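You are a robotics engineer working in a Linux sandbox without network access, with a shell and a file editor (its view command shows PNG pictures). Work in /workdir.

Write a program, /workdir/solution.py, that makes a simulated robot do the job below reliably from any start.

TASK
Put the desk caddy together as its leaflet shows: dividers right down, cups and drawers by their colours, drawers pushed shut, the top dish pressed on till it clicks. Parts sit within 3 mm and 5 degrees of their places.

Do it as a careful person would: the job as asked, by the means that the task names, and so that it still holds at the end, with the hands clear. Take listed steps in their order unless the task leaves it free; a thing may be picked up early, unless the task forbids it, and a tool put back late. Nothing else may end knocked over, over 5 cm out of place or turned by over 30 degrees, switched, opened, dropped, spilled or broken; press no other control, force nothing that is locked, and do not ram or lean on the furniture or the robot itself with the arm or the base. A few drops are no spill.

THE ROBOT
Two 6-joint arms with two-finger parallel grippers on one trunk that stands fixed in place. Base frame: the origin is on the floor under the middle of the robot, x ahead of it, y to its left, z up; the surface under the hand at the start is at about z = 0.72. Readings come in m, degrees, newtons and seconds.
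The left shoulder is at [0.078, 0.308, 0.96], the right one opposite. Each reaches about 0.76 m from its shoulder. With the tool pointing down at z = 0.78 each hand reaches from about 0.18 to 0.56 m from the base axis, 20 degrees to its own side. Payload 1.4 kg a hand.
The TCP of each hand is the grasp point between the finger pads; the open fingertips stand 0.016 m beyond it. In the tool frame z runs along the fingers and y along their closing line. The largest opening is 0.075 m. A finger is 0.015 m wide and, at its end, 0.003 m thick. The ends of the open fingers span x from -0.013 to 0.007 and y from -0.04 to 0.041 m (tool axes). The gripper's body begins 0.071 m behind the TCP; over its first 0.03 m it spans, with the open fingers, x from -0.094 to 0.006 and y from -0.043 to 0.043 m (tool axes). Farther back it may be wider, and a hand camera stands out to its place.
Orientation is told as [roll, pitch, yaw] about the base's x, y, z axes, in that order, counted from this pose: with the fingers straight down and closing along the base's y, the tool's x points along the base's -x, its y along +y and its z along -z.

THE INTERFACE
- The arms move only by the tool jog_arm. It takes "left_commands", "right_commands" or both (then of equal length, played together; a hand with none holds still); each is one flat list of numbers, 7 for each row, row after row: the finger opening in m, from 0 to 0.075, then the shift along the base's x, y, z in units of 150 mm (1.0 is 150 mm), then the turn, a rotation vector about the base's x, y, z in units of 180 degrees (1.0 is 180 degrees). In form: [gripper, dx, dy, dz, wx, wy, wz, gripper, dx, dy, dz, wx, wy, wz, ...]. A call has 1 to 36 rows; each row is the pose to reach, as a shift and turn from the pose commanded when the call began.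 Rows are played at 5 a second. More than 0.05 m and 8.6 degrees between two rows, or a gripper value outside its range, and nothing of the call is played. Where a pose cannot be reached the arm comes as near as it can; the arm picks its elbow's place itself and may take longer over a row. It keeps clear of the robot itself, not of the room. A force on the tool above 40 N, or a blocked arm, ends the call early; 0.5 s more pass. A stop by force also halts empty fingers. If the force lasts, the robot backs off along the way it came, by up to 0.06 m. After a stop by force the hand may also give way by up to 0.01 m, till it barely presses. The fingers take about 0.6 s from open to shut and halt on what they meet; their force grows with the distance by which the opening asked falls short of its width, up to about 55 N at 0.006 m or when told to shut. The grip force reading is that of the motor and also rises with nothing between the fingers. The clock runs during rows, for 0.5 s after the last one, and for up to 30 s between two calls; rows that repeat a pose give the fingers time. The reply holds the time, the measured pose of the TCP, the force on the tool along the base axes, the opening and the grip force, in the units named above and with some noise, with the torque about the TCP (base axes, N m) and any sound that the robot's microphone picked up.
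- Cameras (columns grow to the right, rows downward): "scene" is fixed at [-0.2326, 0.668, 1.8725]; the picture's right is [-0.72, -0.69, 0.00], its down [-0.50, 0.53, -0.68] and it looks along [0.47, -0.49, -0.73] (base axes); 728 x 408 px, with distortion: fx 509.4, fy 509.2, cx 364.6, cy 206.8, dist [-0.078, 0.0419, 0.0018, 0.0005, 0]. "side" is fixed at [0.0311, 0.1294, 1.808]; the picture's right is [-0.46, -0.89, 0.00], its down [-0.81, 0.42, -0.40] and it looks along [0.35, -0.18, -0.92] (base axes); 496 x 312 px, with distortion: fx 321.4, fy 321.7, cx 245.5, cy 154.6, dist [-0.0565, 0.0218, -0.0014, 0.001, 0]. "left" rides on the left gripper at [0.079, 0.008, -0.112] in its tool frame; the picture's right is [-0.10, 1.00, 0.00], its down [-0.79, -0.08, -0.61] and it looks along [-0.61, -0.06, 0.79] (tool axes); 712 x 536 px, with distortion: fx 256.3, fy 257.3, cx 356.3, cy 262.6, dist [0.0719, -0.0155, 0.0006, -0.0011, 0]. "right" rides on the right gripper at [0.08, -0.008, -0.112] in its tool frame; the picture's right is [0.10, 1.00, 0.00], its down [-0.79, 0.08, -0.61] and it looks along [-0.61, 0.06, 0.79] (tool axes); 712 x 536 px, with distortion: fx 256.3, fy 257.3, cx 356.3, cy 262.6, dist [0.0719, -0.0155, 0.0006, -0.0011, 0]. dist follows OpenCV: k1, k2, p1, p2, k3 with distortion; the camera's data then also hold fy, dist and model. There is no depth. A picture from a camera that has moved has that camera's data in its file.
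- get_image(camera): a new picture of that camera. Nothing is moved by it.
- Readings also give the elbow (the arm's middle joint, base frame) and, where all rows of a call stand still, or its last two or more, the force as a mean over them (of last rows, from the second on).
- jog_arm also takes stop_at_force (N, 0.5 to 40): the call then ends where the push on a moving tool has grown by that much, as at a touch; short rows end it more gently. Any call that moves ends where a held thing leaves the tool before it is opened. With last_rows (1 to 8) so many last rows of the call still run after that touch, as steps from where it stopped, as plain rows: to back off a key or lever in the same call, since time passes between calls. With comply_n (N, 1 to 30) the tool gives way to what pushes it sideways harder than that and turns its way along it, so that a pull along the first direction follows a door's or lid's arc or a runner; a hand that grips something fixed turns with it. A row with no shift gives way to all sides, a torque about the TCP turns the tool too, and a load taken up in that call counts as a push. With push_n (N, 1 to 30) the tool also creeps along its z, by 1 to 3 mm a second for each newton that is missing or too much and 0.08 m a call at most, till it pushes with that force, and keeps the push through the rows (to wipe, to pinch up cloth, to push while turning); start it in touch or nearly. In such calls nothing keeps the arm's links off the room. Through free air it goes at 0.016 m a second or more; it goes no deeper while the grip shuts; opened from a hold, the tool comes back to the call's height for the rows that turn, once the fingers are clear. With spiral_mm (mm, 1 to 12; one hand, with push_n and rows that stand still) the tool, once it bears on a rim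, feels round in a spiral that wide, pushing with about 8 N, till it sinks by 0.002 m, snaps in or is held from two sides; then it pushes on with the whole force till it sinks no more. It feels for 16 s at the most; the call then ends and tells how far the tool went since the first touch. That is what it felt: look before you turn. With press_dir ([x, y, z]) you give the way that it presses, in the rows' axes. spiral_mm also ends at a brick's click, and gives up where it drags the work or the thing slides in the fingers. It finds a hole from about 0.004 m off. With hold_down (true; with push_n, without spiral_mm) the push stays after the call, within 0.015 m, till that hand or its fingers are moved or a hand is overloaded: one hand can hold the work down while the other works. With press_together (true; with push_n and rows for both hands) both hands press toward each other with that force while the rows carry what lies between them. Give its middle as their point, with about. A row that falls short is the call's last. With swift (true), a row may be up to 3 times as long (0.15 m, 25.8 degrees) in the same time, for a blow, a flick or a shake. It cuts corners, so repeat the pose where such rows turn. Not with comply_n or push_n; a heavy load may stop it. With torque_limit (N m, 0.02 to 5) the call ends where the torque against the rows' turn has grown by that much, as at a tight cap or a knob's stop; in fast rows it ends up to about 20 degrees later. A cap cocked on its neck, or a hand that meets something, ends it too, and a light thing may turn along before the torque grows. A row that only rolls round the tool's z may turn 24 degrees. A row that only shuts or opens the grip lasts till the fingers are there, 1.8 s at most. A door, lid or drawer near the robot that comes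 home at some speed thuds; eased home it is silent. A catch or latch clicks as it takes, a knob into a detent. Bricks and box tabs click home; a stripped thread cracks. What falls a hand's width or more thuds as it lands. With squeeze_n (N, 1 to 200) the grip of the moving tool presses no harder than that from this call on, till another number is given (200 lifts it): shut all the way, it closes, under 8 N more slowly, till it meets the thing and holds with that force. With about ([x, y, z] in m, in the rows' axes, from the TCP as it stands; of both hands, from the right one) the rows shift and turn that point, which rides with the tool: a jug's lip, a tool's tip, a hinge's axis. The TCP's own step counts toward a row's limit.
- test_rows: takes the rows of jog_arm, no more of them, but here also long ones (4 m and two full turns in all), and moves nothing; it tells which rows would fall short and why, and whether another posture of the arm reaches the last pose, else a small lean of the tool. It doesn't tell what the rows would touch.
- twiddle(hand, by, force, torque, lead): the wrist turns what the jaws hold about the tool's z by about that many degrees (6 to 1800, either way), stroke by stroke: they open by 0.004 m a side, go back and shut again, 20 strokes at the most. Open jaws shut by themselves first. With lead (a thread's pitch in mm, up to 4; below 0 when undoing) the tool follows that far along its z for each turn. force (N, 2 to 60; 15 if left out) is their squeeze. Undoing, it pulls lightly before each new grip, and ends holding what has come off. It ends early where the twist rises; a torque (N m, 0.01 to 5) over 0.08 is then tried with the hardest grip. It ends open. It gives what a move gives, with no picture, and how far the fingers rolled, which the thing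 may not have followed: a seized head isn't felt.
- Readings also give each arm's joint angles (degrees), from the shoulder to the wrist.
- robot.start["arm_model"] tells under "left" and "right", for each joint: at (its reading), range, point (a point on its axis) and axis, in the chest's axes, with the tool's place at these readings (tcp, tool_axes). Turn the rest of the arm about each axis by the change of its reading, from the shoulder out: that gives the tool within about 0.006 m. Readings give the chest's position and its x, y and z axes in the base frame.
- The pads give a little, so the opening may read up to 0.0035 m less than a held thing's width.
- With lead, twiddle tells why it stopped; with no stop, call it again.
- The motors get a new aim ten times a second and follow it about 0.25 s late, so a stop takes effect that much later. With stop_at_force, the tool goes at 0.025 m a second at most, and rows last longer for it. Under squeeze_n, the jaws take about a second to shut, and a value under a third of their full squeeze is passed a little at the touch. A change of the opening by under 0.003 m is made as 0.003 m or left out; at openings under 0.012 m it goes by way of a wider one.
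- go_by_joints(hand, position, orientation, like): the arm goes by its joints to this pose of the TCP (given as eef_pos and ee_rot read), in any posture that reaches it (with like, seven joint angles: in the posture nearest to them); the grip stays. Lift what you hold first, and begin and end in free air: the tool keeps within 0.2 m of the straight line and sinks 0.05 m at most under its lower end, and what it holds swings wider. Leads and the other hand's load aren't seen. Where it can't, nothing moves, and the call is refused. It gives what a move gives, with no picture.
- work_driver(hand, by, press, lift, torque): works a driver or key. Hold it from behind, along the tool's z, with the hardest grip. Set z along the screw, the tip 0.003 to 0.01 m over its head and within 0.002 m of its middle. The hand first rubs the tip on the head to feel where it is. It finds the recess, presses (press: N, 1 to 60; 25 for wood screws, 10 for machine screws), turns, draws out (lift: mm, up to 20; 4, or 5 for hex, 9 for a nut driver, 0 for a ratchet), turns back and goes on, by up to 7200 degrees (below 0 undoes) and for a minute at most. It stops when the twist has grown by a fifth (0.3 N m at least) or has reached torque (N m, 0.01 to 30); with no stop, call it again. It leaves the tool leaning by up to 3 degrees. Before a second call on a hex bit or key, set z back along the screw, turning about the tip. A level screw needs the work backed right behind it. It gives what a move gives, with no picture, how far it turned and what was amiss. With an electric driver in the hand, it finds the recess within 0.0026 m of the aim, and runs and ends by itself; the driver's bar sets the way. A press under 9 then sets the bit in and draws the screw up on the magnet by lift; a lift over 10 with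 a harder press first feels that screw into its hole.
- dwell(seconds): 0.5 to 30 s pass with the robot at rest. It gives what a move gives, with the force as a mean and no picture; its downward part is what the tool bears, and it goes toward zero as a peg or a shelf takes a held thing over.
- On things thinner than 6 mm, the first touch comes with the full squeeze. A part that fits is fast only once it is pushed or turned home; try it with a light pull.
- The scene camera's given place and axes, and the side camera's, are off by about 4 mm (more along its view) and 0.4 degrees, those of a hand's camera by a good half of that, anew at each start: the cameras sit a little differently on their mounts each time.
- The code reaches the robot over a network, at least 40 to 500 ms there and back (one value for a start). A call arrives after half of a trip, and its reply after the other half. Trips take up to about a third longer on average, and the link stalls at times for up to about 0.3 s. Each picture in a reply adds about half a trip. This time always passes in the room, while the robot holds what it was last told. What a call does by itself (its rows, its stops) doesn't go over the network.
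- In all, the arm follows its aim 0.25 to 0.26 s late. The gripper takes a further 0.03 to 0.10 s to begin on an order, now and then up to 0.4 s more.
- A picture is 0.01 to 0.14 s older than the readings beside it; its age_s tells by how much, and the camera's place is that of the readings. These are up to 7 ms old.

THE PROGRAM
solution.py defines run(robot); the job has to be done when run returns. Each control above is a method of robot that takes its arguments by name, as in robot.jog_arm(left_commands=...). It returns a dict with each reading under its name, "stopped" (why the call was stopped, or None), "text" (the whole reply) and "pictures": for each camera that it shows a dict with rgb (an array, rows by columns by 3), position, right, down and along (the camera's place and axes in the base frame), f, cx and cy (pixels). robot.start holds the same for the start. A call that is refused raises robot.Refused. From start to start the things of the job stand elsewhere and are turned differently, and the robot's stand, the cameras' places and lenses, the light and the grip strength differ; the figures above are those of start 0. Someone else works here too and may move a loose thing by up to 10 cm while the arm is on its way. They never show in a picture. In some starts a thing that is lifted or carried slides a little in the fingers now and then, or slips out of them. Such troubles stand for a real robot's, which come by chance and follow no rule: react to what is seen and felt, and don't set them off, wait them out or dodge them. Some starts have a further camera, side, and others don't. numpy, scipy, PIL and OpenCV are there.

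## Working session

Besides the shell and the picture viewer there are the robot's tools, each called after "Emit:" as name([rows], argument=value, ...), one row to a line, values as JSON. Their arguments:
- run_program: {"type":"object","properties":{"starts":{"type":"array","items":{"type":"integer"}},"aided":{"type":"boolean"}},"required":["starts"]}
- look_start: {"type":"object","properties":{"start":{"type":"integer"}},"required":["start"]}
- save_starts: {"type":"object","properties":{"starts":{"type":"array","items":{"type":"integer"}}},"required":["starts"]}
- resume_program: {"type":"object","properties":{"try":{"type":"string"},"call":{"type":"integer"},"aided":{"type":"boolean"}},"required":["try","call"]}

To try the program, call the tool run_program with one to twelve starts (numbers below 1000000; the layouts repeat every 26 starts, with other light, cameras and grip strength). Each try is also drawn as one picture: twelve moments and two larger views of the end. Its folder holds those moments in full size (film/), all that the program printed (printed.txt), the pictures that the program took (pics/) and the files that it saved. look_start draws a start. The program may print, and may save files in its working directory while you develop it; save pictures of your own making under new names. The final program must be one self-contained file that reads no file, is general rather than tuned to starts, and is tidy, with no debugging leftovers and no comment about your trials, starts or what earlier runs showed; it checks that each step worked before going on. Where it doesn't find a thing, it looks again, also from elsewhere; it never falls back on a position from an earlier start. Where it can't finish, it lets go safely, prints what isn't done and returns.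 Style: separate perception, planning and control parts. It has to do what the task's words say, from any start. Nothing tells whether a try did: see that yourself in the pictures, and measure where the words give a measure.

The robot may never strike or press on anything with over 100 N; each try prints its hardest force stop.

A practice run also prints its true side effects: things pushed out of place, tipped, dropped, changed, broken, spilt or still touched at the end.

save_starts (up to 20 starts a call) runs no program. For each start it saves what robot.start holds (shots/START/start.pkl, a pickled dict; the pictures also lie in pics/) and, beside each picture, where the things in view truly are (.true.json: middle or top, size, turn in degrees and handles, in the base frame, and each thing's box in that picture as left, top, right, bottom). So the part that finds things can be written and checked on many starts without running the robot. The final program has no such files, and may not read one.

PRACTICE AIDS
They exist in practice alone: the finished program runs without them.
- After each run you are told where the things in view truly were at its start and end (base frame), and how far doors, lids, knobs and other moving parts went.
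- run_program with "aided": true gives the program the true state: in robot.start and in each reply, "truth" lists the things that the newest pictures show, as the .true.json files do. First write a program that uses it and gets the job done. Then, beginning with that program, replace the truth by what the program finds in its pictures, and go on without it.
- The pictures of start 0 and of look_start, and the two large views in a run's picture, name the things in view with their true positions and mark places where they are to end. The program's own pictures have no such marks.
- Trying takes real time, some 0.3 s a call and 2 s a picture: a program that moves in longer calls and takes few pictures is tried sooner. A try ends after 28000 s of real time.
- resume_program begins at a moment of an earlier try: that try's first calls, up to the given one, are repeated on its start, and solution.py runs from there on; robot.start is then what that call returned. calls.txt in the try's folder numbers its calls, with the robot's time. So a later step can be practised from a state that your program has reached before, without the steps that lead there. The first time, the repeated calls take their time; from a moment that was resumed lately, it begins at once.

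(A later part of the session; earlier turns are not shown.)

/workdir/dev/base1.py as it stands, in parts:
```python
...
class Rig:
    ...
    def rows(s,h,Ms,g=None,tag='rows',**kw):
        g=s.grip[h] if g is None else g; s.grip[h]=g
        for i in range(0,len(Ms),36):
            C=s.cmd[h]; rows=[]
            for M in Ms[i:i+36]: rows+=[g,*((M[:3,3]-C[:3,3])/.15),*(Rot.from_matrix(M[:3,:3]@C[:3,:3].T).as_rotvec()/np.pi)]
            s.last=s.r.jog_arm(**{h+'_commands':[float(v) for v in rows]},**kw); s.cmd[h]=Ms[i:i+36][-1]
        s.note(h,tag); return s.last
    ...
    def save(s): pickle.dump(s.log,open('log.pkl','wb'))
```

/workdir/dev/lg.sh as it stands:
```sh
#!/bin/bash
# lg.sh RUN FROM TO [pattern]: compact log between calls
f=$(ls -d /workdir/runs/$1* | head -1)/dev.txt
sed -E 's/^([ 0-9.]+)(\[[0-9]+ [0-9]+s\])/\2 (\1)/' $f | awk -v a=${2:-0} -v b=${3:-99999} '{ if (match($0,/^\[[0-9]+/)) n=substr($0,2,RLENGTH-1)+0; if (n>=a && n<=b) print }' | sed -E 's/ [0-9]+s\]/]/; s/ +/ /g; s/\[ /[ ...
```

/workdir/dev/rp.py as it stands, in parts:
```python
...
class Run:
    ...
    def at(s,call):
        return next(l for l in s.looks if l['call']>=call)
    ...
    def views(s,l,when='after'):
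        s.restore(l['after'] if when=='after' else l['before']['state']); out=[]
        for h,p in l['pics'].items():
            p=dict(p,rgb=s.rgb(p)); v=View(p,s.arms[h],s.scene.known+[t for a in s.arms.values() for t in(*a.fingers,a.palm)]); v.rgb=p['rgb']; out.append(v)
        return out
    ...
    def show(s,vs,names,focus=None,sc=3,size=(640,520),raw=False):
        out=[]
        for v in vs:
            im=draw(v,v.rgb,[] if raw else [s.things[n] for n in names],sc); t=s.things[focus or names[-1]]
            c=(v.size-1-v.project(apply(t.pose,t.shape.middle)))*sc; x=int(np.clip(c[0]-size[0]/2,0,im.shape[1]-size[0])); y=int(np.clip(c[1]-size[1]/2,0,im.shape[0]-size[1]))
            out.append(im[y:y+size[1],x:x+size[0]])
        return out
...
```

```bash
cd /workdir/dev; W=250 ./lg.sh 027_start65 486 770
```

```text
[486] look body=0.68/778 green d=0.70/63 body [0 -0.9 0] | [-0.1 0.4 0 -0.1 0.1 -0.2] true [-0.8 -0.2 0.2] yaw 0
[486] SEATED? green drawer 0.4 0.2 true [-0.8 -0.2 0.2] yaw 0
[488] grasp top dish lean 0 tilt 25.0 ease 73.5
[491] look drawers=0.66/229 top dis=0.83/216
[493] look drawers=0.65/234 top dis=0.82/218
[495] look drawers=0.70/186 top dis=0.78/208
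[497] look drawers=0.71/167 top dis=0.73/208
[498] gripped 52.6 [1 0.8 1.2 0 0 0]
[502] look body=0.70/876 top dis=0.50/180 moved [1.4 1.2 3.2 1.7 -0.4 0.1] body [-1.5 6.4 -0.3] | [3.4 -12.3 40.3 -3.1 3.5 0.2] true [4.4 -12 39] yaw 0 tilt 6
[505] look body=0.68/839 top dis=0.47/201 moved [0.6 -0.5 -0.8 -1 -0.6 -0.6] body [-1.4 1.7 0] | [3.9 -7.6 19.3 -4.9 3.5 -0.8] true [4.2 -6 19] yaw 0 tilt 7
[510] aimed [1.3 1.6 2.3]
[511] way [-1.5 -2.5 13.5] [0.4 0.2 3.3 0.2 -0.2 0.1]
[512] way [-1.5 -2.5 11.5] [0.1 -0.3 -1.1 0 0 0]
[513] way [-1.5 -2.5 9.5] [0.1 1.1 0.4 -0.1 -0.1 0]
[514] way [-1.5 -2.5 7.5] [0.8 0.6 0.8 0.1 -0.1 0.1]
[515] way [0.7 1.5 5.5] [-2.4 -2.6 0.5 -0.4 0.4 -0.3]
[516] way [0.4 1.1 3.5] [0.1 -8.7 2.3 -1.4 0.7 -0.5]
[517] way [0.3 1 1.5] [0.8 -9.9 3.7 -1.5 0.7 -0.6]
[518] way [0.3 1 0] [0.5 -10.1 4.3 -1.5 0.7 -0.6]
[519] bottom [2.1 -10.4 3.1 -1.8 0.5 -0.6]
[526] look body=0.68/896 top dis=0.50/196 moved [-1.5 -0.6 0.3 -2.1 0.1 0] body [-1.4 1.8 -0.2] | [-1.5 -0.6 0.3 -2.1 0.1 0] true [-2.1 0.8 3] yaw 0 tilt 7
[528] press 12 [2.3 -0.7 -0.2 0.5 0.6 -0]
[529] press 20 [6.8 -0.7 2.5 0.4 1.4 0.1]
[530] press 28 [10.3 -1.1 7.4 0.4 2.3 0.3]
[531] press 34 [13.6 -1.3 10.7 0.3 2.7 0.3]
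[536] look body=0.69/906 top dis=0.45/172 moved [0.1 0.6 -1.7 -2.1 -0.1 -0.5] body [2.7 -3.8 0.1] | [0.1 0.6 -1.5 -2.1 -0.1 -0.5] true [-1.1 0.8 3] yaw 0 tilt 7
[536] SEATED? top dish 1.6 2.2 true [-1.1 0.8 3] yaw 0 tilt 7
[536] SETBACK the top dish is not right home
[544] look body=0.74/509
[549] look body=0.69/912 top dis=0.43/166 moved [0 0.6 -1.4 -2.3 -0.3 -0.5] body [0.5 -1.3 -0] | [0 0.6 -1.4 -2.3 -0.3 -0.5] true [-1.1 0.8 3] yaw 0 tilt 7
[549] SEATED? top dish 1.5 2.3 true [-1.1 0.8 3] yaw 0 tilt 7
[549] grasp top dish lean 0 tilt 25.0 ease 37.0
[552] look body=0.73/425 top dis=0.39/172 moved [0.4 -0.5 -1 -0.5 -0.2 0.1] body [-2.3 4 -0.3] | [0.4 0 -2.4 -2.8 -0.5 -0.4] true [-1.1 0.8 3] yaw 0 tilt 7
[554] look body=0.73/445 top dis=0.43/173 moved [-0.1 0.6 -1.1 -0.4 0.2 -0.3] | [0.4 0.5 -3.5 -3.1 -0.3 -0.7] true [-1.1 0.8 3] yaw 0 tilt 7
[556] look body=0.67/463 top dis=0.44/148 moved [0.3 2.4 -0.5 0.1 0.5 -0.3] body [0.7 -1.7 0] | [0.6 2.9 -4.1 -3 0.1 -1.1] true [-1.1 0.8 3] yaw 0 tilt 7
[558] look body=0.69/506 top dis=0.36/158 moved [-1.8 -3.9 3.5 0.1 0.6 0] body [1.6 -2.2 -0.2] | [-1.2 -0.8 -0.4 -2.9 0.8 -1.1] true [-1.1 0.8 3] yaw 0 tilt 7
[561] gripped 52.6 [-0.9 -0.3 0.2 0 0 -0]
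[564] look body=0.68/837 top dis=0.45/210 moved [1.7 -2.6 2.7 2.6 -0.8 0.6] | [-1.8 -3.5 13.6 -0.7 0.4 -0.4] true [-0.9 -3.2 13] yaw -1 tilt 1
[565] aimed [0.2 0.3 0.5]
[566] way [-1.5 -2.5 9.6] [1.1 0.9 0.4 0.2 -0.5 -0.1]
[567] way [-1.5 -2.5 7.6] [0.7 0.6 2.5 0.2 -0.4 -0]
[568] way [0.6 1.3 5.6] [-0.4 -0.1 1.8 0.1 0.1 -0.1]
[569] way [0.4 1.1 3.6] [2.4 -3.6 2.3 -0.4 -0.2 0.1]
[570] way [0.3 1 1.6] [1.7 -1.1 3.5 0 -0.4 -0.1]
[571] way [0.3 1 0] [1.2 0.6 3.7 0.2 -0.4 -0.1]
[572] bottom [3 0.2 2.7 -0.1 -0.8 -0.2]
[579] look body=0.70/904 top dis=0.50/184 moved [3.1 -1.9 4.6 -0.6 -1.6 -0.3] body [-0.2 2.1 -0.1] | [3.1 -1.9 4.6 -0.6 -1.6 -0.3] true [3.9 0 3] yaw -1 tilt 7
[581] press 12 [2.8 -1 -1.5 0.5 0.6 0]
[582] press 20 [5.2 -0.8 1 0.4 1.5 0.1]
[583] press 28 [11.1 -1 6.5 0.3 2.4 0.2]
[584] press 34 [13.2 -1.2 9.5 0.4 3 0.2]
[589] look body=0.70/902 top dis=0.52/188 moved [3.2 -2.3 0.2 -1.3 -2.9 -0.3] body [0.6 -2.5 0] | [3.2 -2.3 4.8 -1.3 -2.9 -0.3] true [3.9 0 3] yaw -1 tilt 7
[589] SEATED? top dish 6.2 3.2 true [3.9 0 3] yaw -1 tilt 7
[589] SETBACK the top dish is not right home
[597] look body=0.74/507
[600] look body=0.69/883 top dis=0.42/185 moved [0.3 -2.1 -0.1 -1 -1.4 0.6] body [0.2 -1.1 -0.1] | [0.3 -2.1 4.7 -1 -1.4 0.6] true [3.9 0 3] yaw -1 tilt 7
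[600] SEATED? top dish 5.2 1.8 true [3.9 0 3] yaw -1 tilt 7
[600] grasp top dish lean 0 tilt 25.0 ease 43.9
[603] look body=0.76/410 top dis=0.52/179 moved [2.8 0 -0.3 -0.3 -0.1 -1.4] body [-2.3 2.6 0.1] | [3.1 -2.2 4.4 -1.3 -1.5 -0.7] true [3.9 0 3] yaw -1 tilt 7
[605] look body=0.74/468 top dis=0.54/187 | [3.4 -2.4 4.2 -1.9 -1.8 -0.8] true [3.9 0 3] yaw -1 tilt 7
[607] look body=0.72/487 top dis=0.51/178 body [0.5 -1.4 0] | [3.5 -2.2 4.1 -1.4 -2.1 -0.6] true [3.9 0 3] yaw -1 tilt 7
[609] look body=0.70/553 top dis=0.40/150 moved [0.2 0 -0.3 0.3 -1.1 0.5] body [0.9 -1.4 -0] | [3.6 -2.2 3.9 -1.2 -3.2 -0.1] true [3.9 0 3] yaw -1 tilt 7
[614] gripped 52.4 [-1 -1.2 0.2 0 0 -0]
[617] look body=0.69/873 top dis=0.39/205 moved [1.6 2 1.9 3.4 -2.6 0.8] | [5.2 -0.9 14.3 1.8 -5.8 0.8] true [6 -1.9 12] yaw 0 tilt 7
[622] aimed [1.4 2 2.4]
[623] way [-1.5 -2.5 10.9] [0.3 2 0.5 0.6 -0.2 -0.3]
[624] way [-1.5 -2.5 8.9] [0 1.6 1.9 0.3 -0.2 0.2]
[625] way [-0.9 -1.3 6.9] [0.6 1.1 2.3 0.4 -0.1 0]
[626] way [0.6 1.4 4.9] [-2.7 -2.9 4 -0.3 0.7 -0.1]
[627] way [0.3 1 2.9] [0.9 -2.1 5.1 -0.4 -0.1 -0.1]
[628] way [0.3 1 0.9] [-0.3 -1.1 6.1 0 0.2 0.1]
[629] way [0.3 1 0] [0.2 -1.1 6.5 0 0.1 0.1]
[632] look body=0.67/811 top dis=0.54/220 moved [0.3 -1 -1.9 -0.9 -0.5 -0.2] body [-0.5 1.4 -0] | [1.4 -7 11.9 -1.4 -0.1 -0.4] true [2.2 -6.1 11] yaw -1 tilt 1
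[636] aimed [0.4 1 0.3]
[637] way [-1.5 -2.5 11.5] [-0.4 0.8 1.2 -0.2 0 0]
[638] way [-1.5 -2.5 9.5] [0.3 0.3 2.3 0 -0.1 0]
[639] way [-1.5 -2.5 7.5] [1.1 0.7 4.1 0.3 -0.2 0.1]
[640] way [0.7 1.5 5.5] [-0.3 0.4 2.9 0.4 -0.1 -0]
[641] way [0.4 1.1 3.5] [2.1 -4.2 3.6 -0.6 -0.1 -0.4]
[642] way [0.3 1 1.5] [0.2 0.6 4.9 0 -0.1 0.1]
[643] way [0.3 1 0] [0.6 0.4 5.9 0.2 -0.1 0.1]
[644] bottom [1.3 0.5 4.4 -0.1 -0.3 0]
[651] look body=0.69/910 top dis=0.48/164 moved [0.9 1.6 -1.4 -0.5 -0.2 -1.1] body [-1.9 3.1 0] | [0.9 1.6 -1.4 -0.5 -0.2 -1.1] true [-0.1 1.9 3] yaw -1 tilt 3
[653] press 12 [2.7 -2 -0.8 0.3 0.4 -0]
[654] press 20 [6.2 -1.4 1.8 0.3 1.3 0.2]
[655] press 28 [11.6 -1.5 7.9 0.4 2.3 0.1]
[656] press 34 [13.3 -1.6 10.2 0.3 2.9 0.3]
[661] look body=0.70/893 top dis=0.49/167 moved [0.8 2.4 -0.4 1.1 -0.2 -1] body [1.5 -2.7 0] | [0.8 2.4 -0.4 1.1 -0.2 -1] true [-0.1 0.9 3] yaw -1 tilt 3
[661] SEATED? top dish 2.6 1.5 true [-0.1 0.9 3] yaw -1 tilt 3
[661] SETBACK the top dish is not right home
[669] look body=0.74/498
[674] look body=0.69/901 top dis=0.49/176 moved [0.8 1.4 1.3 1.2 -0.3 -1] | [0.8 1.4 1.3 1.2 -0.3 -1] true [-0.1 0.9 3] yaw -1 tilt 3
[674] SEATED? top dish 2.1 1.6 true [-0.1 0.9 3] yaw -1 tilt 3
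[674] grasp top dish lean 0 tilt 25.0 ease 49.0
[677] look body=0.78/314 top dis=0.57/208 moved [-1.2 -0.4 1.9 0.5 0.2 0.2] body [-1.2 0.5 -0.1] | [-0.4 1 3.2 1.6 -0.1 -0.8] true [-0.1 0.9 3] yaw -1 tilt 3
[679] look body=0.74/337 top dis=0.58/215 body [0.8 -1.6 -0] | [-0.7 0.8 3.7 2 0.1 -0.7] true [-0.1 0.9 3] yaw -1 tilt 3
[681] look body=0.71/443 top dis=0.60/191 body [1.4 -1 -0.1] | [-0.5 0.7 3.5 2.4 0.2 -0.7] true [-0.1 0.9 3] yaw -1 tilt 3
[683] look body=0.70/512 top dis=0.61/142 | [-0.4 1.5 3.1 2.8 0 -0.8] true [-0.1 0.9 3] yaw -1 tilt 3
[688] gripped 52.4 [-1 -0.5 -0.4 0 0 0]
[691] look body=0.68/885 top dis=0.45/215 moved [1.5 -3 -2.9 -4 0 0.8] body [0.1 1.7 0.1] | [-1.1 -4.6 7.3 -1.7 0.4 0.3] true [0 -2.1 10] yaw 0 tilt 2
[693] aimed [0.7 1.1 1.8]
[694] way [-1.5 -2.5 9.4] [-0.4 -1.1 -1.8 -0.4 0.2 -0.1]
[695] way [-1.4 -2.4 7.4] [-0.8 -1.8 -2.9 -0.5 0.2 -0.2]
[696] way [0.7 1.5 5.4] [0.3 0.3 2.2 0.2 0.1 -0.1]
[697] way [0.4 1.1 3.4] [1 0.8 1.3 0 -0.1 -0.1]
[698] way [0.3 1 1.4] [1.1 1 3.1 0.1 -0.1 -0.1]
[699] way [0.3 1 0] [1.7 1.2 2.4 0.4 -0.4 0.1]
[700] bottom [2.1 -0.2 -0.3 -0.2 -0.4 -0.1]
[707] look body=0.70/918 top dis=0.50/178 moved [3.3 0.8 5.5 -1.2 0 -0.5] body [-1.3 3.1 -0.1] | [3.3 0.8 5.5 -1.2 0 -0.5] true [3.9 2 6] yaw -1
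[709] press 12 [2.5 -1.9 -3.3 0.5 0.7 0.1]
[710] press 20 [6.2 -2.3 -1.4 0.5 1.3 0.2]
[711] press 28 [11.4 -1.3 5.8 0.5 2.7 0.2]
[712] press 34 [13.1 -1.5 7.5 0.6 3 0.2]
[717] look body=0.70/894 top dis=0.45/198 moved [0.3 -2.7 -0.7 -2.1 -1.7 0.8] body [1.3 -2.4 0.1] | [0.3 -2.7 4.7 -2.1 -1.7 0.8] true [2.9 2 6] yaw -1 tilt 8
[717] SEATED? top dish 5.5 2.8 true [2.9 2 6] yaw -1 tilt 8
[717] SETBACK the top dish is not right home
[725] look body=0.74/492
[728] look body=0.70/899 top dis=0.40/169 moved [2.1 -1.7 0.4 0 -0.4 -0.8] body [1 -1.1 -0] | [2.1 -1.7 5.2 0 -0.4 -0.8] true [2.9 2 6] yaw -1 tilt 8
[728] SEATED? top dish 5.8 0.9 true [2.9 2 6] yaw -1 tilt 8
[728] grasp top dish lean 0 tilt 25.0 ease 44.5
[731] look body=0.80/327 top dis=0.37/212 moved [-0.1 -4.7 -0.2 0.2 -0.6 0.3] body [-1.5 2.4 -0.3] | [1.9 -6.4 4.9 0.2 -1 -0.5] true [2.9 2 6] yaw -1 tilt 8
[733] look body=0.74/461 top dis=0.44/183 moved [0.6 4.3 -0.3 -0.9 -0.1 -0.7] body [0 -2.2 0.3] | [2.5 -2.1 4.7 -0.7 -1.1 -1.2] true [2.9 2 6] yaw -1 tilt 8
[735] look body=0.73/491 top dis=0.42/167 | [2.8 -1.9 4.3 -0.6 -1.4 -1.3] true [2.9 2 6] yaw -1 tilt 8
[737] look body=0.70/535 top dis=0.42/173 moved [-0.1 0.3 0.8 1 -0.6 0.1] | [2.7 -1.7 5.1 0.4 -1.9 -1.1] true [2.9 2 6] yaw -1 tilt 8
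[738] gripped 52.6 [1.7 0 3.4 0 0 0]
[741] look body=0.69/874 top dis=0.44/192 moved [1.7 3.9 5.4 1.5 0.5 -0.1] | [3.5 0.4 17.8 -0.1 -0.6 -1.5] true [2.9 1 17] yaw -1 tilt 1
[742] aimed [0.6 1.1 0.3]
[743] way [-1.5 -2.5 12.3] [-0.7 0.2 -0.6 -0.3 0 0.1]
[744] way [-1.5 -2.5 10.3] [-0.2 -0.3 -1.1 -0.1 0.2 0.1]
[745] way [-1.5 -2.5 8.3] [0 -0.6 0.7 -0.1 0.3 -0.2]
[746] way [-0.1 0 6.3] [-1.5 -1 0.5 -0.3 0 0]
[747] way [0.5 1.3 4.3] [0 -4.4 0 -1 0.1 -0.1]
[748] way [0.3 1 2.3] [1.3 -2.7 1.2 -0.6 0.1 -0.2]
[749] way [0.3 1 0.3] [0.5 -0.2 2.3 0.1 0.1 -0.1]
[750] way [0.3 1 0] [0.3 -0.5 1.1 0.1 -0.1 -0.2]
[751] bottom [1.1 -0.9 -0.5 -0.1 -0.3 -0.3]
[758] look body=0.69/935 top dis=0.53/169 moved [1.2 0.3 0.4 -0.2 -0.7 -0.1] body [-0.4 2.9 -0.1] | [1.2 0.3 0.4 -0.2 -0.7 -0.1] true [0 -0.1 1] yaw 0
[760] press 12 [2.7 -0.7 0.3 0.4 0.6 0]
[761] REPLY None ['heard: snap'] [1.2, 0.3, 20.6] 0.0 [519.6 50.6 826.9]
[761] press 20 [7.2 -0.3 3.6 0.2 1.6 0.2]
[766] look body=0.70/920 top dis=0.53/158 moved [0.7 0.4 -0.9 0 -0.3 -0.3] body [0.3 -1.6 0.1] | [0.7 0.4 -0.5 0 -0.3 -0.3] true [0 -0.1 0] yaw 0
[766] SEATED? top dish 1.0 0.4 true [0 -0.1 0] yaw 0
```

```bash
cd /workdir/dev; cat hooks.py; cat rp.py; cat t44.py
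```

```text
# ---------------------------------------------------------------- development hooks
import pickle, time, traceback, copy
np.set_printoptions(precision=1, suppress=True, linewidth=220)
DEV = dict(truth={}, calls=0, t=0, log=open('dev.txt', 'w'), looks=[], moves=[], job=None)
TN = {'caddy body': 'body', 'caddy dividers tray': 'dividers tray', 'caddy drawers tray': 'drawers tray', 'blue pen cup': 'blue cup', 'pink clip cup': 'pink cup', 'red caddy drawer': 'red drawer', 'yellow caddy drawer': 'yellow drawer', 'green caddy drawer': 'green drawer', 'caddy top dish': 'top dish'}
class DevRobot:
    def __init__(s, r): s.r = r; s.start = r.start; s.Refused = r.Refused
    def __getattr__(s, n):
        def call(**k):
            DEV['calls'] += 1; rep = getattr(s.r, n)(**k); DEV['t'] = rep.get('t', DEV['t'])
            if rep.get('truth'):
                got = {}
                for t in rep['truth']: got.setdefault(TN.get(t['name'], t['name']), []).append(t)
                DEV['truth'].update(got)
            if n == 'get_image': rep['pictures'][k['camera']]['call'] = DEV['calls']; DEV['pic_' + k['camera']] = {a: b for a, b in rep['pictures'][k['camera']].items() if a != 'rgb'}
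            return rep
        return call
def dev_say(*a):
    print(f"[{DEV['calls']} {DEV['t']:.0f}s]", *[f'{v:.1f}' if isinstance(v, float) else v for v in a], file=DEV['log'], flush=True)
def dev_pose(M): return np.r_[M[:3, 3], Rotation.from_matrix(M[:3, :3]).as_euler('xyz', degrees=True)]
def dev_reply(arm, r, rows):
    DEV['moves'].append(dict(call=DEV['calls'], side=arm.side, rows=np.array(rows), q=arm.joints, t=r['t'], f=r[arm.side + '_ft_force'], opening=arm.opening, offsets=arm.offsets))
    ex = [l for l in r['text'].split('\n') if l.strip() and not l.startswith(('left_', 'right_', 'chest', 't:', 'left joints', 'right joints', 'truth'))]
    if ex or r['stopped']: dev_say('   REPLY', r['stopped'], [e[:200] for e in ex if e != r['stopped']], r[arm.side + '_ft_force'], arm.opening, dev_pose(arm.pose)[:3])
def dev_settle(arm, pose, probe, k):
    DEV['log'].write(f"{'' if k else '    settle'} {norm(apply(arm.pose, probe) - apply(pose, probe), axis=1).max():.1f}")
def dev_truth(job, part):
    b = DEV['truth'].get('body'); ts = DEV['truth'].get('sloped cross divider' if 'cross' in part.name else part.name)
    if not b or not ts: return ''
    B = at(*np.array(b[0]['centre'][:2]) * 1e3, DESK, yaw=b[0]['yaw']); S = inv(B @ job.kit.seats[part.name])
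    d, t = min(((apply(S, np.array(t['centre']) * 1e3) - part.shape.middle, t) for t in ts), key=lambda p: norm(p[0]))
    return f"true {d} yaw {t['yaw'] - b[0]['yaw']:.0f} tilt {t.get('tilt')}"
def dev_state():
    job = DEV['job']; k = job.kit; things = [k.body, k.dividers_tray, k.drawers_tray] + k.parts
    return dict(things={t.name: (getattr(t.parent, 'name', None) or getattr(t.parent, 'side', None), t.local) for t in things},
                arms={s: {f: copy.copy(getattr(a, f)) for f in ('joints', 'offsets', 'mount', 'told_mount', 'local', 'opening', 'aim', 'asked_opening')} for s, a in job.arms.items()}, known=[t.name for t in job.scene.known])
def dev_name(n): return getattr(n, 'name', None) or n.side
def dev_before(views, stages, doubts):
    DEV['before'] = dict(state=dev_state(), stages=[([t.name for t in g], [v.owner.side for v in vs]) for g, vs in stages], doubts={dev_name(n): d for n, d in doubts.items()})
def dev_fit(kind, views, fit, part=None):
    job = DEV['job']; DEV['looks'].append(dict(kind=kind, call=DEV['calls'], pics={v.owner.side: DEV['pic_' + v.owner.side] for v in views}, after=dev_state(), before=DEV.pop('before', None), truth=dict(DEV['truth']), support={t.name: s for t, s in fit.support.items()}))
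    msg = ' '.join(f'{t.name[:7]}={s:.2f}/{fit.amount[t]:.0f}' for t, s in fit.support.items() if kind == 'sight' and t.parent is None or kind != 'sight' and (t is part or t.parent is None))
    if part is not None:
        was = DEV['looks'][-1]['before']['state']['things']; mv = dev_pose(inv(was[part.name][1]) @ part.local); mb = dev_pose(inv(was['body'][1]) @ job.body.local)[[0, 1, 5]]; msg += f" moved {mv}" * int(abs(mv).max() > .8) + f" body {mb}" * int(abs(mb).max() > .8)
        if part.parent and part.parent not in job.trays.values(): msg += f' | {dev_pose(inv(job.seat(part)) @ part.pose)} {dev_truth(job, part)}'
    dev_say(' ', kind, msg)
def run(robot):
    t0 = time.process_time()
    try:
        DEV['job'] = job = Assembler(DevRobot(robot)); job.assemble()
    except Exception:
        dev_say('CRASH', traceback.format_exc()); print('CRASH', traceback.format_exc()[-600:])
    dev_say('END cpu', time.process_time() - t0); pickle.dump(DEV['looks'], open('looks.pkl', 'wb')); pickle.dump(DEV['moves'], open('moves.pkl', 'wb'))
"""replay of looks"""
exec(open('/workdir/dev/off.py').read())
import json,os,copy
from PIL import Image
def dev_pose(M): return np.r_[M[:3, 3], Rotation.from_matrix(M[:3, :3]).as_euler('xyz', degrees=True)]
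def dev_say(*a): pass
def dev_fit(*a,**k): pass
def dev_before(*a,**k): pass
def dev_reply(*a,**k): pass
class Run:
    def __init__(s,name):
        s.dir=sorted(glob.glob(f'/workdir/runs/{name}*'))[0]; s.looks=pickle.load(open(s.dir+'/looks.pkl','rb'))
        s.files=[f for f in sorted(glob.glob(s.dir+'/pics/*.json'),key=lambda f:int(os.path.basename(f).split('_')[0])) if not os.path.basename(f).startswith('000') and 'true' not in f]
        s.pos=np.array([np.r_[j['position'],j['along'],j['age_s']] for j in (json.load(open(f)) for f in s.files)])
        s.kit=Kit(); s.things={t.name:t for t in [s.kit.body,s.kit.dividers_tray,s.kit.drawers_tray]+s.kit.parts}
        class R: pass
        r=R(); r.start={'pictures':{}}
        for h in('left','right'):
            r.start.update({h+'_eef_pos':[.3,.3 if h=='left' else -.3,1],h+'_ee_rot':[0,0,0],h+'_opening':.075}); r.start['pictures'][h]=json.load(open(s.dir+f'/pics/000_{h}.json'))
        s.arms={h:Arm(r,h) for h in('right','left')}; s.scene=Scene(s.kit,list(s.arms.values()))
    def at(s,call):
        return next(l for l in s.looks if l['call']>=call)
    def restore(s,st):
        for n,(p,l) in st['things'].items():
            s.things[n].parent=s.things.get(p) or s.arms.get(p); s.things[n].local=l.copy()
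        for h,d in st['arms'].items():
            a=s.arms[h]
            for k,v in d.items(): setattr(a,k,copy.copy(v))
            for f,side in zip(a.fingers,(-1,1)): f.local=at(y=side*a.opening/2)
        s.scene.known=[s.things[n] for n in st['known']]
    def rgb(s,p):
        i=norm(s.pos-np.r_[p['position'],p['along'],p['age_s']],axis=1).argmin(); return np.array(Image.open(s.files[i][:-5]+'.png').convert('RGB'))
    def views(s,l,when='after'):
        s.restore(l['after'] if when=='after' else l['before']['state']); out=[]
        for h,p in l['pics'].items():
            p=dict(p,rgb=s.rgb(p)); v=View(p,s.arms[h],s.scene.known+[t for a in s.arms.values() for t in(*a.fingers,a.palm)]); v.rgb=p['rgb']; out.append(v)
        return out
    def node(s,n): return s.things.get(n) or s.arms[n]
    def refit(s,l,**k):
        vs=s.views(l,'before'); b=l['before']
        return vs,fit_edges([([s.things[n] for n in g],[v for v in vs if v.owner.side in hs]) for g,hs in b['stages']],{s.node(n):d for n,d in b['doubts'].items()},**k)
    def show(s,vs,names,focus=None,sc=3,size=(640,520),raw=False):
        out=[]
        for v in vs:
            im=draw(v,v.rgb,[] if raw else [s.things[n] for n in names],sc); t=s.things[focus or names[-1]]
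            c=(v.size-1-v.project(apply(t.pose,t.shape.middle)))*sc; x=int(np.clip(c[0]-size[0]/2,0,im.shape[1]-size[0])); y=int(np.clip(c[1]-size[1]/2,0,im.shape[0]-size[1]))
            out.append(im[y:y+size[1],x:x+size[0]])
        return out
def pic_of_call(r,call):
    """the picture taken by a get_image call"""
    gs=[int(l.split()[0]) for l in open(r.dir+'/calls.txt') if 'get_image' in l]
    f=r.files[gs.index(call)]; p=json.load(open(f)); p['rgb']=np.array(Image.open(f[:-5]+'.png').convert('RGB')); return p,f.split('_')[-1][:-5]
def view_of_call(r,call):
    p,h=pic_of_call(r,call); a=r.arms[h]; a.joints=a.inverse(camera_pose(p)@inv(a.told_mount)); a.local=np.eye(4)
    v=View(p,a,r.scene.known+[t for a in r.arms.values() for t in(*a.fingers,a.palm)]); v.rgb=p['rgb']; return v
exec(open('/workdir/dev/rp.py').read())
import sys
R=Run(sys.argv[1]); a,b=int(sys.argv[2]),int(sys.argv[3]); mv=pickle.load(open(R.dir+'/moves.pkl','rb')); ev=[]
for m in mv:
    if a<=m['call']<=b:
        arm=R.arms[m['side']]; p=arm.forward(m['q']+m['offsets']); e=arm.forward(m['rows'][-1]+m['offsets'])
        ev.append((m['call'],f"{m['t']:.0f}s {m['side']} n={len(m['rows'])} {p[:3,3].round()} tilt {np.degrees(np.arccos(-p[2,2])):.0f} goal {e[:3,3].round()} open {m['opening']:.0f} f {m['f']}"))
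last={}
for l in R.looks:
    now={n:(np.round(np.array(t[0]['centre'])*1e3).astype(int).tolist(),t[0]['yaw']) for n,t in l['truth'].items() if 'yaw' in t[0] and 'cross' not in n}
    ch={n:v for n,v in now.items() if n not in last or np.abs(np.subtract(v[0],last[n][0])).max()>2}
    last.update(ch)
    if a<=l['call']<=b and ch: ev.append((l['call'],'   TRUE '+str(ch)))
for c,s in sorted(ev): print(c,s[:330])
```

```bash
cd /workdir/dev; cat > t51.py <<'EOF'
exec(open('/workdir/dev/rp.py').read())
import sys
R=Run(sys.argv[1]); rows=[]
for c in map(int,sys.argv[2:]):
    l=R.at(c); vs=R.views(l)
    a=R.show(vs,['body','top dish'],size=(620,480),sc=3); b=R.show(vs,['body','top dish'],size=(620,480),sc=3,raw=True)
    rows.append(np.hstack([a[0],b[0]]+([a[1],b[1]] if len(a)>1 else [a[0]*0,a[0]*0])))
im=np.vstack(rows); Image.fromarray(im).resize((im.shape[1]*3//4,im.shape[0]*3//4)).save('/workdir/view/a.png')
EOF
OMP_NUM_THREADS=1 python3 t51.py 027_start65 505 526 579
```

```text
(no output)
```

View /workdir/view/a.png

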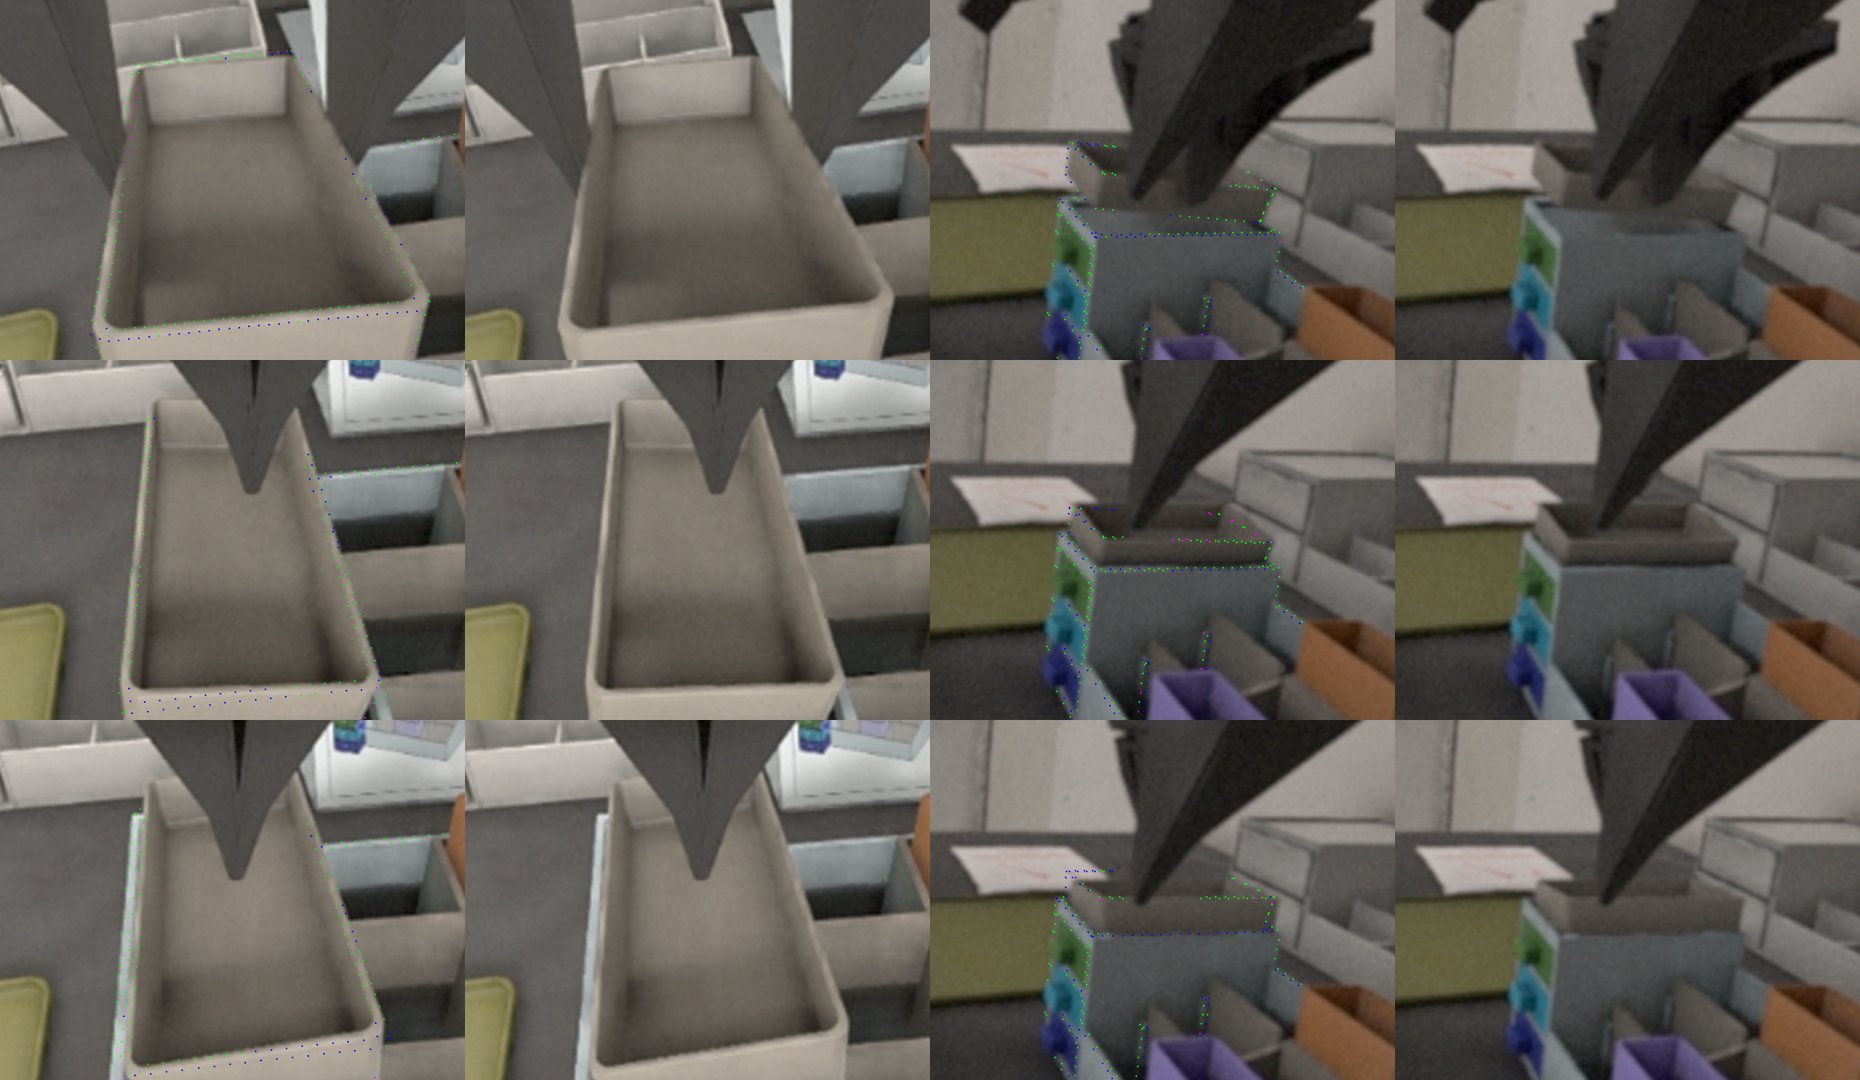

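```bash
cd /workdir/dev; ls; grep -ln "resume\|restore" *.py; ls ../runs | tail -30; sed -n 486,512p ../runs/027_start65/calls.txt | cut -c1-150
```

```text
base0.py
base1.py
body005.pkl
build.py
bundle.py
cams005.pkl
drw005.pkl
e_tidy.py
e_tidy2.py
ed.py
edge0.py
ev.py
exp1.py
exp2.py
geo.py
hooks.py
kin.py
lg.sh
logs.py
models0.py
mont.py
off.py
rp.py
sight.pkl
t1.py
t10.py
t11.py
t12.py
t13.py
t14.py
t15.py
t16.py
t2.py
t20.py
t21.py
t22.py
t23.py
t24.py
t25.py
t26.py
t27.py
t28.py
t29.py
t3.py
t30.py
t31.py
t32.py
t33.py
t34.py
t35.py
t36.py
t37.py
t38.py
t39.py
t4.py
t40.py
t41.py
t42.py
t43.py
t44.py
t45.py
t46.py
t47.py
t48.py
t49.py
t5.py
t50.py
t51.py
t6.py
t7.py
t8.py
t9.py
tray005.pkl
rp.py
t23.py
t25.py
t28.py
t34.py
t37.py
t46.py
t48.py
025_start44
025_start45
025_start46
025_start47
025_start48
025_start49
026_start50
026_start51
026_start52
026_start53
026_start54
026_start55
026_start56
026_start57
026_start58
026_start59
026_start60
026_start61
027_start62
027_start63
027_start64
027_start65
027_start66
027_start67
027_start68
027_start69
027_start70
027_start71
027_start72
027_start73
486 984.6 s get_image
487 989.6 s jog_arm
488 991.9 s jog_arm
489 994.0 s jog_arm
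490 998.0 s jog_arm
491 998.4 s get_image
492 1001.0 s jog_arm
493 1001.5 s get_image
494 1004.5 s jog_arm
495 1004.9 s get_image
496 1007.5 s jog_arm
497 1008.0 s get_image
498 1012.0 s jog_arm
499 1014.8 s jog_arm
500 1018.4 s jog_arm
501 1018.9 s get_image
502 1019.6 s get_image
503 1023.3 s jog_arm
504 1023.7 s get_image
505 1024.3 s get_image
506 1028.3 s jog_arm
507 1030.1 s jog_arm
508 1031.9 s jog_arm
509 1033.8 s jog_arm
510 1035.6 s jog_arm
511 1037.3 s jog_arm
512 1039.0 s jog_arm
```

```bash
cd /workdir/dev; for r in ../runs/026_* ../runs/027_*; do echo "== $r"; awk '/grasp top dish/{f=1} f' $r/dev.txt | grep -m9 -E "way|bottom" | sed -E 's/^\[[0-9]+ [0-9]+s\] +//; s/ +/ /g; s/\[ /[/g' | awk 'NR>=4' | sed -E 's/way \[[^]]*\]//' | tr '\n' ' ' | cut -c1-260; echo; awk '/grasp top dish/{f=1} f' $r/dev.txt | awk '/bottom/{g=1} g' | grep -m1 "look" | sed -E 's/.*true/true/'; done
```

```text
== ../runs/026_start50
 [0.4 0.3 0.6 -0.1 -0. 0.1]  [-0.5 -0.4 1.6 0.1 0. 0.1]  [-0.3 0. -0.1 -0.1 0.3 0.1]  [-0.1 0.8 1.5 -0.1 0.1 0.2]  [-0.2 0.9 3. 0.1 0.2 -0.1] bottom [-0.1 0.1 0.7 -0.3 0.2 -0.1] 

true [0.9 0.3 1. ] yaw 0 tilt 0
== ../runs/026_start51
 [-0.1 -0.2 0.5 -0.1 0. -0. ]  [-0.7 -0.8 1. -0.2 0. 0. ]  [-0.6 -0.3 -1.4 -0.3 0.1 0.1]  [-0.4 0.2 -0.1 -0.1 -0. -0.1]  [0.2 -0. 1.4 0.1 -0.1 0. ] bottom [0.8 0.1 0.3 -0. -0.1 -0.1] 

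true [-0.  -1.1  1. ] yaw 1 tilt 0
== ../runs/026_start52
 [0.7 -0.8 -1.5 -0. 0.1 -0. ]  [-0.6 -0.5 -0.9 -0.2 0.3 0.1]  [-0.3 0.7 -1.8 0.2 0.3 0.1]  [-0.3 1.3 0. 0.2 0.5 0.1]  [-0.2 1.4 1.4 0.4 0.1 0. ] bottom [-0.3 1.4 0.2 0.1 0.1 0. ] 

true [0. 0. 2.] yaw -1 tilt 1
== ../runs/026_start53

== ../runs/026_start54
 [0. 0.1 3.9 0.1 -0.1 0.3]  [-0.8 -2.4 -0.9 -0.4 0.1 -0.1]  [-0.3 -1.4 0.9 -0.4 0.3 0.1]  [-0. -1.1 3.1 -0.1 0. 0.1]  [0. -0.5 2.5 0.1 0.1 0.1] bottom [0.4 -0.4 2. -0. 0.1 0.1] 

true [-0.1 -0.7  1. ] yaw 0 tilt 0
== ../runs/026_start55
 [-0.3 0.1 0.9 -0. 0. -0. ]  [-1. -1.8 -0.6 -0.5 0.3 0.1]  [-0.6 -0.8 -2. -0.4 0.4 -0. ]  [-0.4 -1. -0.2 -0.2 0.4 0. ]  [-0.6 -0.7 1. -0.1 0.4 -0. ] bottom [-0.4 -1.1 -1.1 -0.4 0.3 -0. ] 

true [-0.   0.4  1. ] yaw 1 tilt 0
== ../runs/026_start56
 [-0.5 -0.3 1.5 -0.1 0.1 -0. ]  [-1.4 -2.1 0.6 -0.6 0.3 0.1]  [-0.2 -3.3 -0.1 -0.7 -0.1 -0.1]  [-0.5 -3.1 1.6 -0.4 0.1 -0.3]  [-0.5 -3.5 1.6 -0.5 0.2 -0.2] bottom [0.1 -3.9 0.4 -0.9 0.1 -0.2] 

true [1.  1.1 1. ] yaw 0 tilt 0
== ../runs/026_start57
 [1. 0.7 0.2 0.4 -0.2 -0. ]  [-0. -0.7 1.7 -0.1 -0. 0. ]  [-0.1 0.5 1. 0. 0.3 -0.1]  [0.1 0.6 2.7 0.1 -0.1 -0.1]  [0.3 -0.3 3.3 0.2 -0.1 -0.1] bottom [0.3 0.6 2.5 0.1 -0.1 -0.1] 

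true [-0.  -0.1  1. ] yaw 0 tilt 0
== ../runs/026_start58
 [0.5 -0.4 -1.2 -0.2 0.2 -0. ]  [-0.8 -1.9 -0.9 -0.4 0.2 0.1]  [-0.6 -0.3 -0.2 -0.1 0.4 0. ]  [-0.4 -0.2 1.6 -0.1 0.3 -0. ]  [-0.3 -0.1 2.7 0. 0.2 0. ] bottom [0. -0.6 0.6 -0.4 0.1 -0.1] 

true [-0.7 -0.1  1. ] yaw 0 tilt 0
== ../runs/026_start59
 [-0.4 -0.4 -1.7 -0. 0.1 0. ]  [-0.7 -1. -0.9 -0. 0.1 0. ]  [-1.3 -0. -0.5 0.1 0.1 0. ]  [-0.9 0.2 1.4 -0.1 0.3 0.1]  [-0.8 0.1 2.8 -0.1 0.3 0.1] bottom [-1.5 0.3 1.5 -0.2 0.3 0.1] 

true [-0.   0.4  1. ] yaw 0 tilt 0
== ../runs/026_start60
 [0.2 -0.4 0.8 -0.1 -0. -0. ]  [-0.8 -0.1 2. -0.1 0.1 0.2]  [-0.4 0.4 0.5 -0.1 0.1 -0. ]  [-0.1 0.6 2. 0.3 0.1 0.1]  [-0.6 0.7 2.3 0.1 0.1 0.1] bottom [-0.3 0.7 1.3 -0.2 -0. -0.1] 

true [-0.  -1.1  1. ] yaw 1 tilt 0
== ../runs/026_start61
 [0.6 0.7 1.3 0.2 -0.1 0. ]  [0.1 -1.1 0.4 -0.1 -0.2 -0. ]  [0.3 0. -1.1 0. -0.1 0.1]  [0.2 0.2 0.8 -0.4 0.2 0.1]  [0.3 0.3 2.7 0.1 -0.1 0. ] bottom [0.4 0. 0.8 -0.2 0.1 0. ] 

true [-0.   0.4  1. ] yaw 0 tilt 0
== ../runs/027_start62
 [-0.2 -1.2 -0.7 -0.3 0.1 -0.2]  [-0.7 -1.5 -0.2 -0.4 0.3 -0.1]  [-0.6 -1.3 -2.7 -0.2 0. 0.1]  [-0.7 -0.9 -0.8 -0.2 -0. -0.2]  [-0.4 -0.7 0.5 -0.2 0. -0.1] bottom [-0.2 -0.5 -0.7 -0.3 -0. -0.1] 

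true [ 1.  -0.6  1. ] yaw 0 tilt 0
== ../runs/027_start63
 [0.1 0.3 1.6 0.2 -0.1 0.2]  [0.2 -1. 0.6 -0.5 -0. 0.2]  [-0. -0.1 -1. -0.1 0.3 -0.1]  [0.2 0.1 1.3 -0. -0.3 -0.1]  [0.9 -0.2 2.3 0. -0.2 -0.1] bottom [0.9 -0.1 1.5 -0.2 -0.1 -0.1] 

true [0. 1. 1.] yaw 0 tilt 0
== ../runs/027_start64
 [0.8 0.3 0.6 0.3 -0.1 -0. ]  [-1. -1.2 0.6 -0.1 0.1 0.1]  [-0.6 -0.3 -0.8 -0.2 -0. -0.1]  [-0.4 -0.2 1.2 -0.3 -0. -0.1]  [1. -0.6 2.5 -0.1 -0.1 0. ] bottom [1. -0.8 0.9 -0.4 -0.3 0. ] 

true [0.9 0.3 1. ] yaw 0 tilt 0
== ../runs/027_start65
 [0.8 0.6 0.8 0.1 -0.1 0.1]  [-2.4 -2.6 0.5 -0.4 0.4 -0.3]  [0.1 -8.7 2.3 -1.4 0.7 -0.5]  [0.8 -9.9 3.7 -1.5 0.7 -0.6]  [0.5 -10.1 4.3 -1.5 0.7 -0.6] bottom [2.1 -10.4 3.1 -1.8 0.5 -0.6] 

true [-2.1  0.8  3. ] yaw 0 tilt 7
== ../runs/027_start66
 [-0.3 1.1 0.7 0.3 -0.1 0.1]  [-0.9 -1.3 2.5 -0.1 0.1 0. ]  [-0.2 -0. -0.9 -0.2 0. -0.1]  [0.2 0.1 1.1 -0. -0. 0. ]  [0.3 0.1 2.4 0.3 -0.2 0.1] bottom [0.4 0.4 0.9 0.1 -0.3 -0. ] 

true [-0.2 -0.3  1. ] yaw 1 tilt 0
== ../runs/027_start67
 [-0. 0.6 0.3 0.2 -0.1 0.1]  [-1.3 -1.2 2.1 -0.4 0.2 -0.1]  [-0.3 -0.5 -0.4 -0.4 0.3 0.1]  [0.1 -0.2 1.8 -0.1 -0.3 -0.1]  [1.1 -0.2 2. -0.1 -0.1 0. ] bottom [1.4 -0.1 0.8 -0.3 -0.2 -0.1] 

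true [0.6 0.5 1. ] yaw 1 tilt 0
== ../runs/027_start68
 [0.7 -0. -2.5 -0. -0. -0. ]  [-0.7 -2.1 -0.4 -0.5 0.4 0.1]  [-0.3 -1.4 -1.1 -0.3 0.2 -0.1]  [-0.2 -1.2 0.9 -0.6 0.2 0. ]  [-0.4 -1.2 2.4 -0.3 0.1 -0. ] bottom [-0.1 -1. 0.8 -0.5 0.2 -0.1] 

true [-0.   0.4  1. ] yaw -1 tilt 0
== ../runs/027_start69
 [0.7 0.6 0.5 0.3 0. 0. ]  [-0.1 -1. -0. -0.1 0.1 0.1]  [-0. -0.5 -1.3 -0.2 0.3 -0. ]  [-0. -0.4 0.5 -0.2 0.1 -0. ]  [-0. -0.3 1.9 -0.2 0.1 -0. ] bottom [0.6 -0.7 0.2 -0.5 0. -0.2] 

true [-0.  -1.1  1. ] yaw 0 tilt 0
== ../runs/027_start70
 [1. -0. -1.8 0.1 -0.1 -0.2]  [-0.9 -1.8 -0.7 -0.2 0.1 -0.2]  [-0.4 -0.8 -1.1 -0.3 0.2 0.1]  [-0.4 -0.3 1.2 -0.3 -0. 0.1]  [-0.3 -0.4 2.3 -0.1 -0. 0.1] bottom [0.9 -0.7 0.6 -0.3 0.1 -0.3] 

true [-0.   0.4  1. ] yaw -1 tilt 0
== ../runs/027_start71
 [0.7 0.4 0.9 0.1 -0.2 0.1]  [-0.2 -0.7 0.2 -0.1 0.1 0.1]  [-0. 0.4 -0.3 -0.2 0.3 -0. ]  [0.2 0.5 1.5 0. 0. -0. ]  [0.3 0.6 2.6 0.3 -0.2 -0.1] bottom [0.5 0.8 1.1 0.1 -0.3 -0.1] 

true [-0.   0.4  1. ] yaw 0 tilt 0
== ../runs/027_start72
 [0.8 1.2 -1.5 0.4 -0.3 0. ]  [-0.9 -1.7 0.2 -0.3 0.3 0.1]  [-0.5 -0.7 -0.4 -0.1 0.2 -0.1]  [-0.5 -0.1 1.6 -0. -0.2 -0.2]  [0.2 -0.4 2.7 0.2 -0.1 -0.1] bottom [1.1 -0.4 1.4 0.1 -0.1 -0.4] 

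true [0. 0. 1.] yaw 0 tilt 0
== ../runs/027_start73
 [-0.4 0.5 1.5 0.1 0.1 -0.1]  [-1.6 -1.5 2.1 -0.4 0.5 0. ]  [-0.3 -0.4 -0.1 -0.3 0.5 0. ]  [-0.2 -0.2 1.6 -0. -0.1 0.1]  [0.1 -0.7 2.4 -0. 0.1 0. ] bottom [0.9 -1.7 1.1 -0.5 0.3 -0.2] 

true [-0.  -0.1  1. ] yaw 0 tilt 0
```

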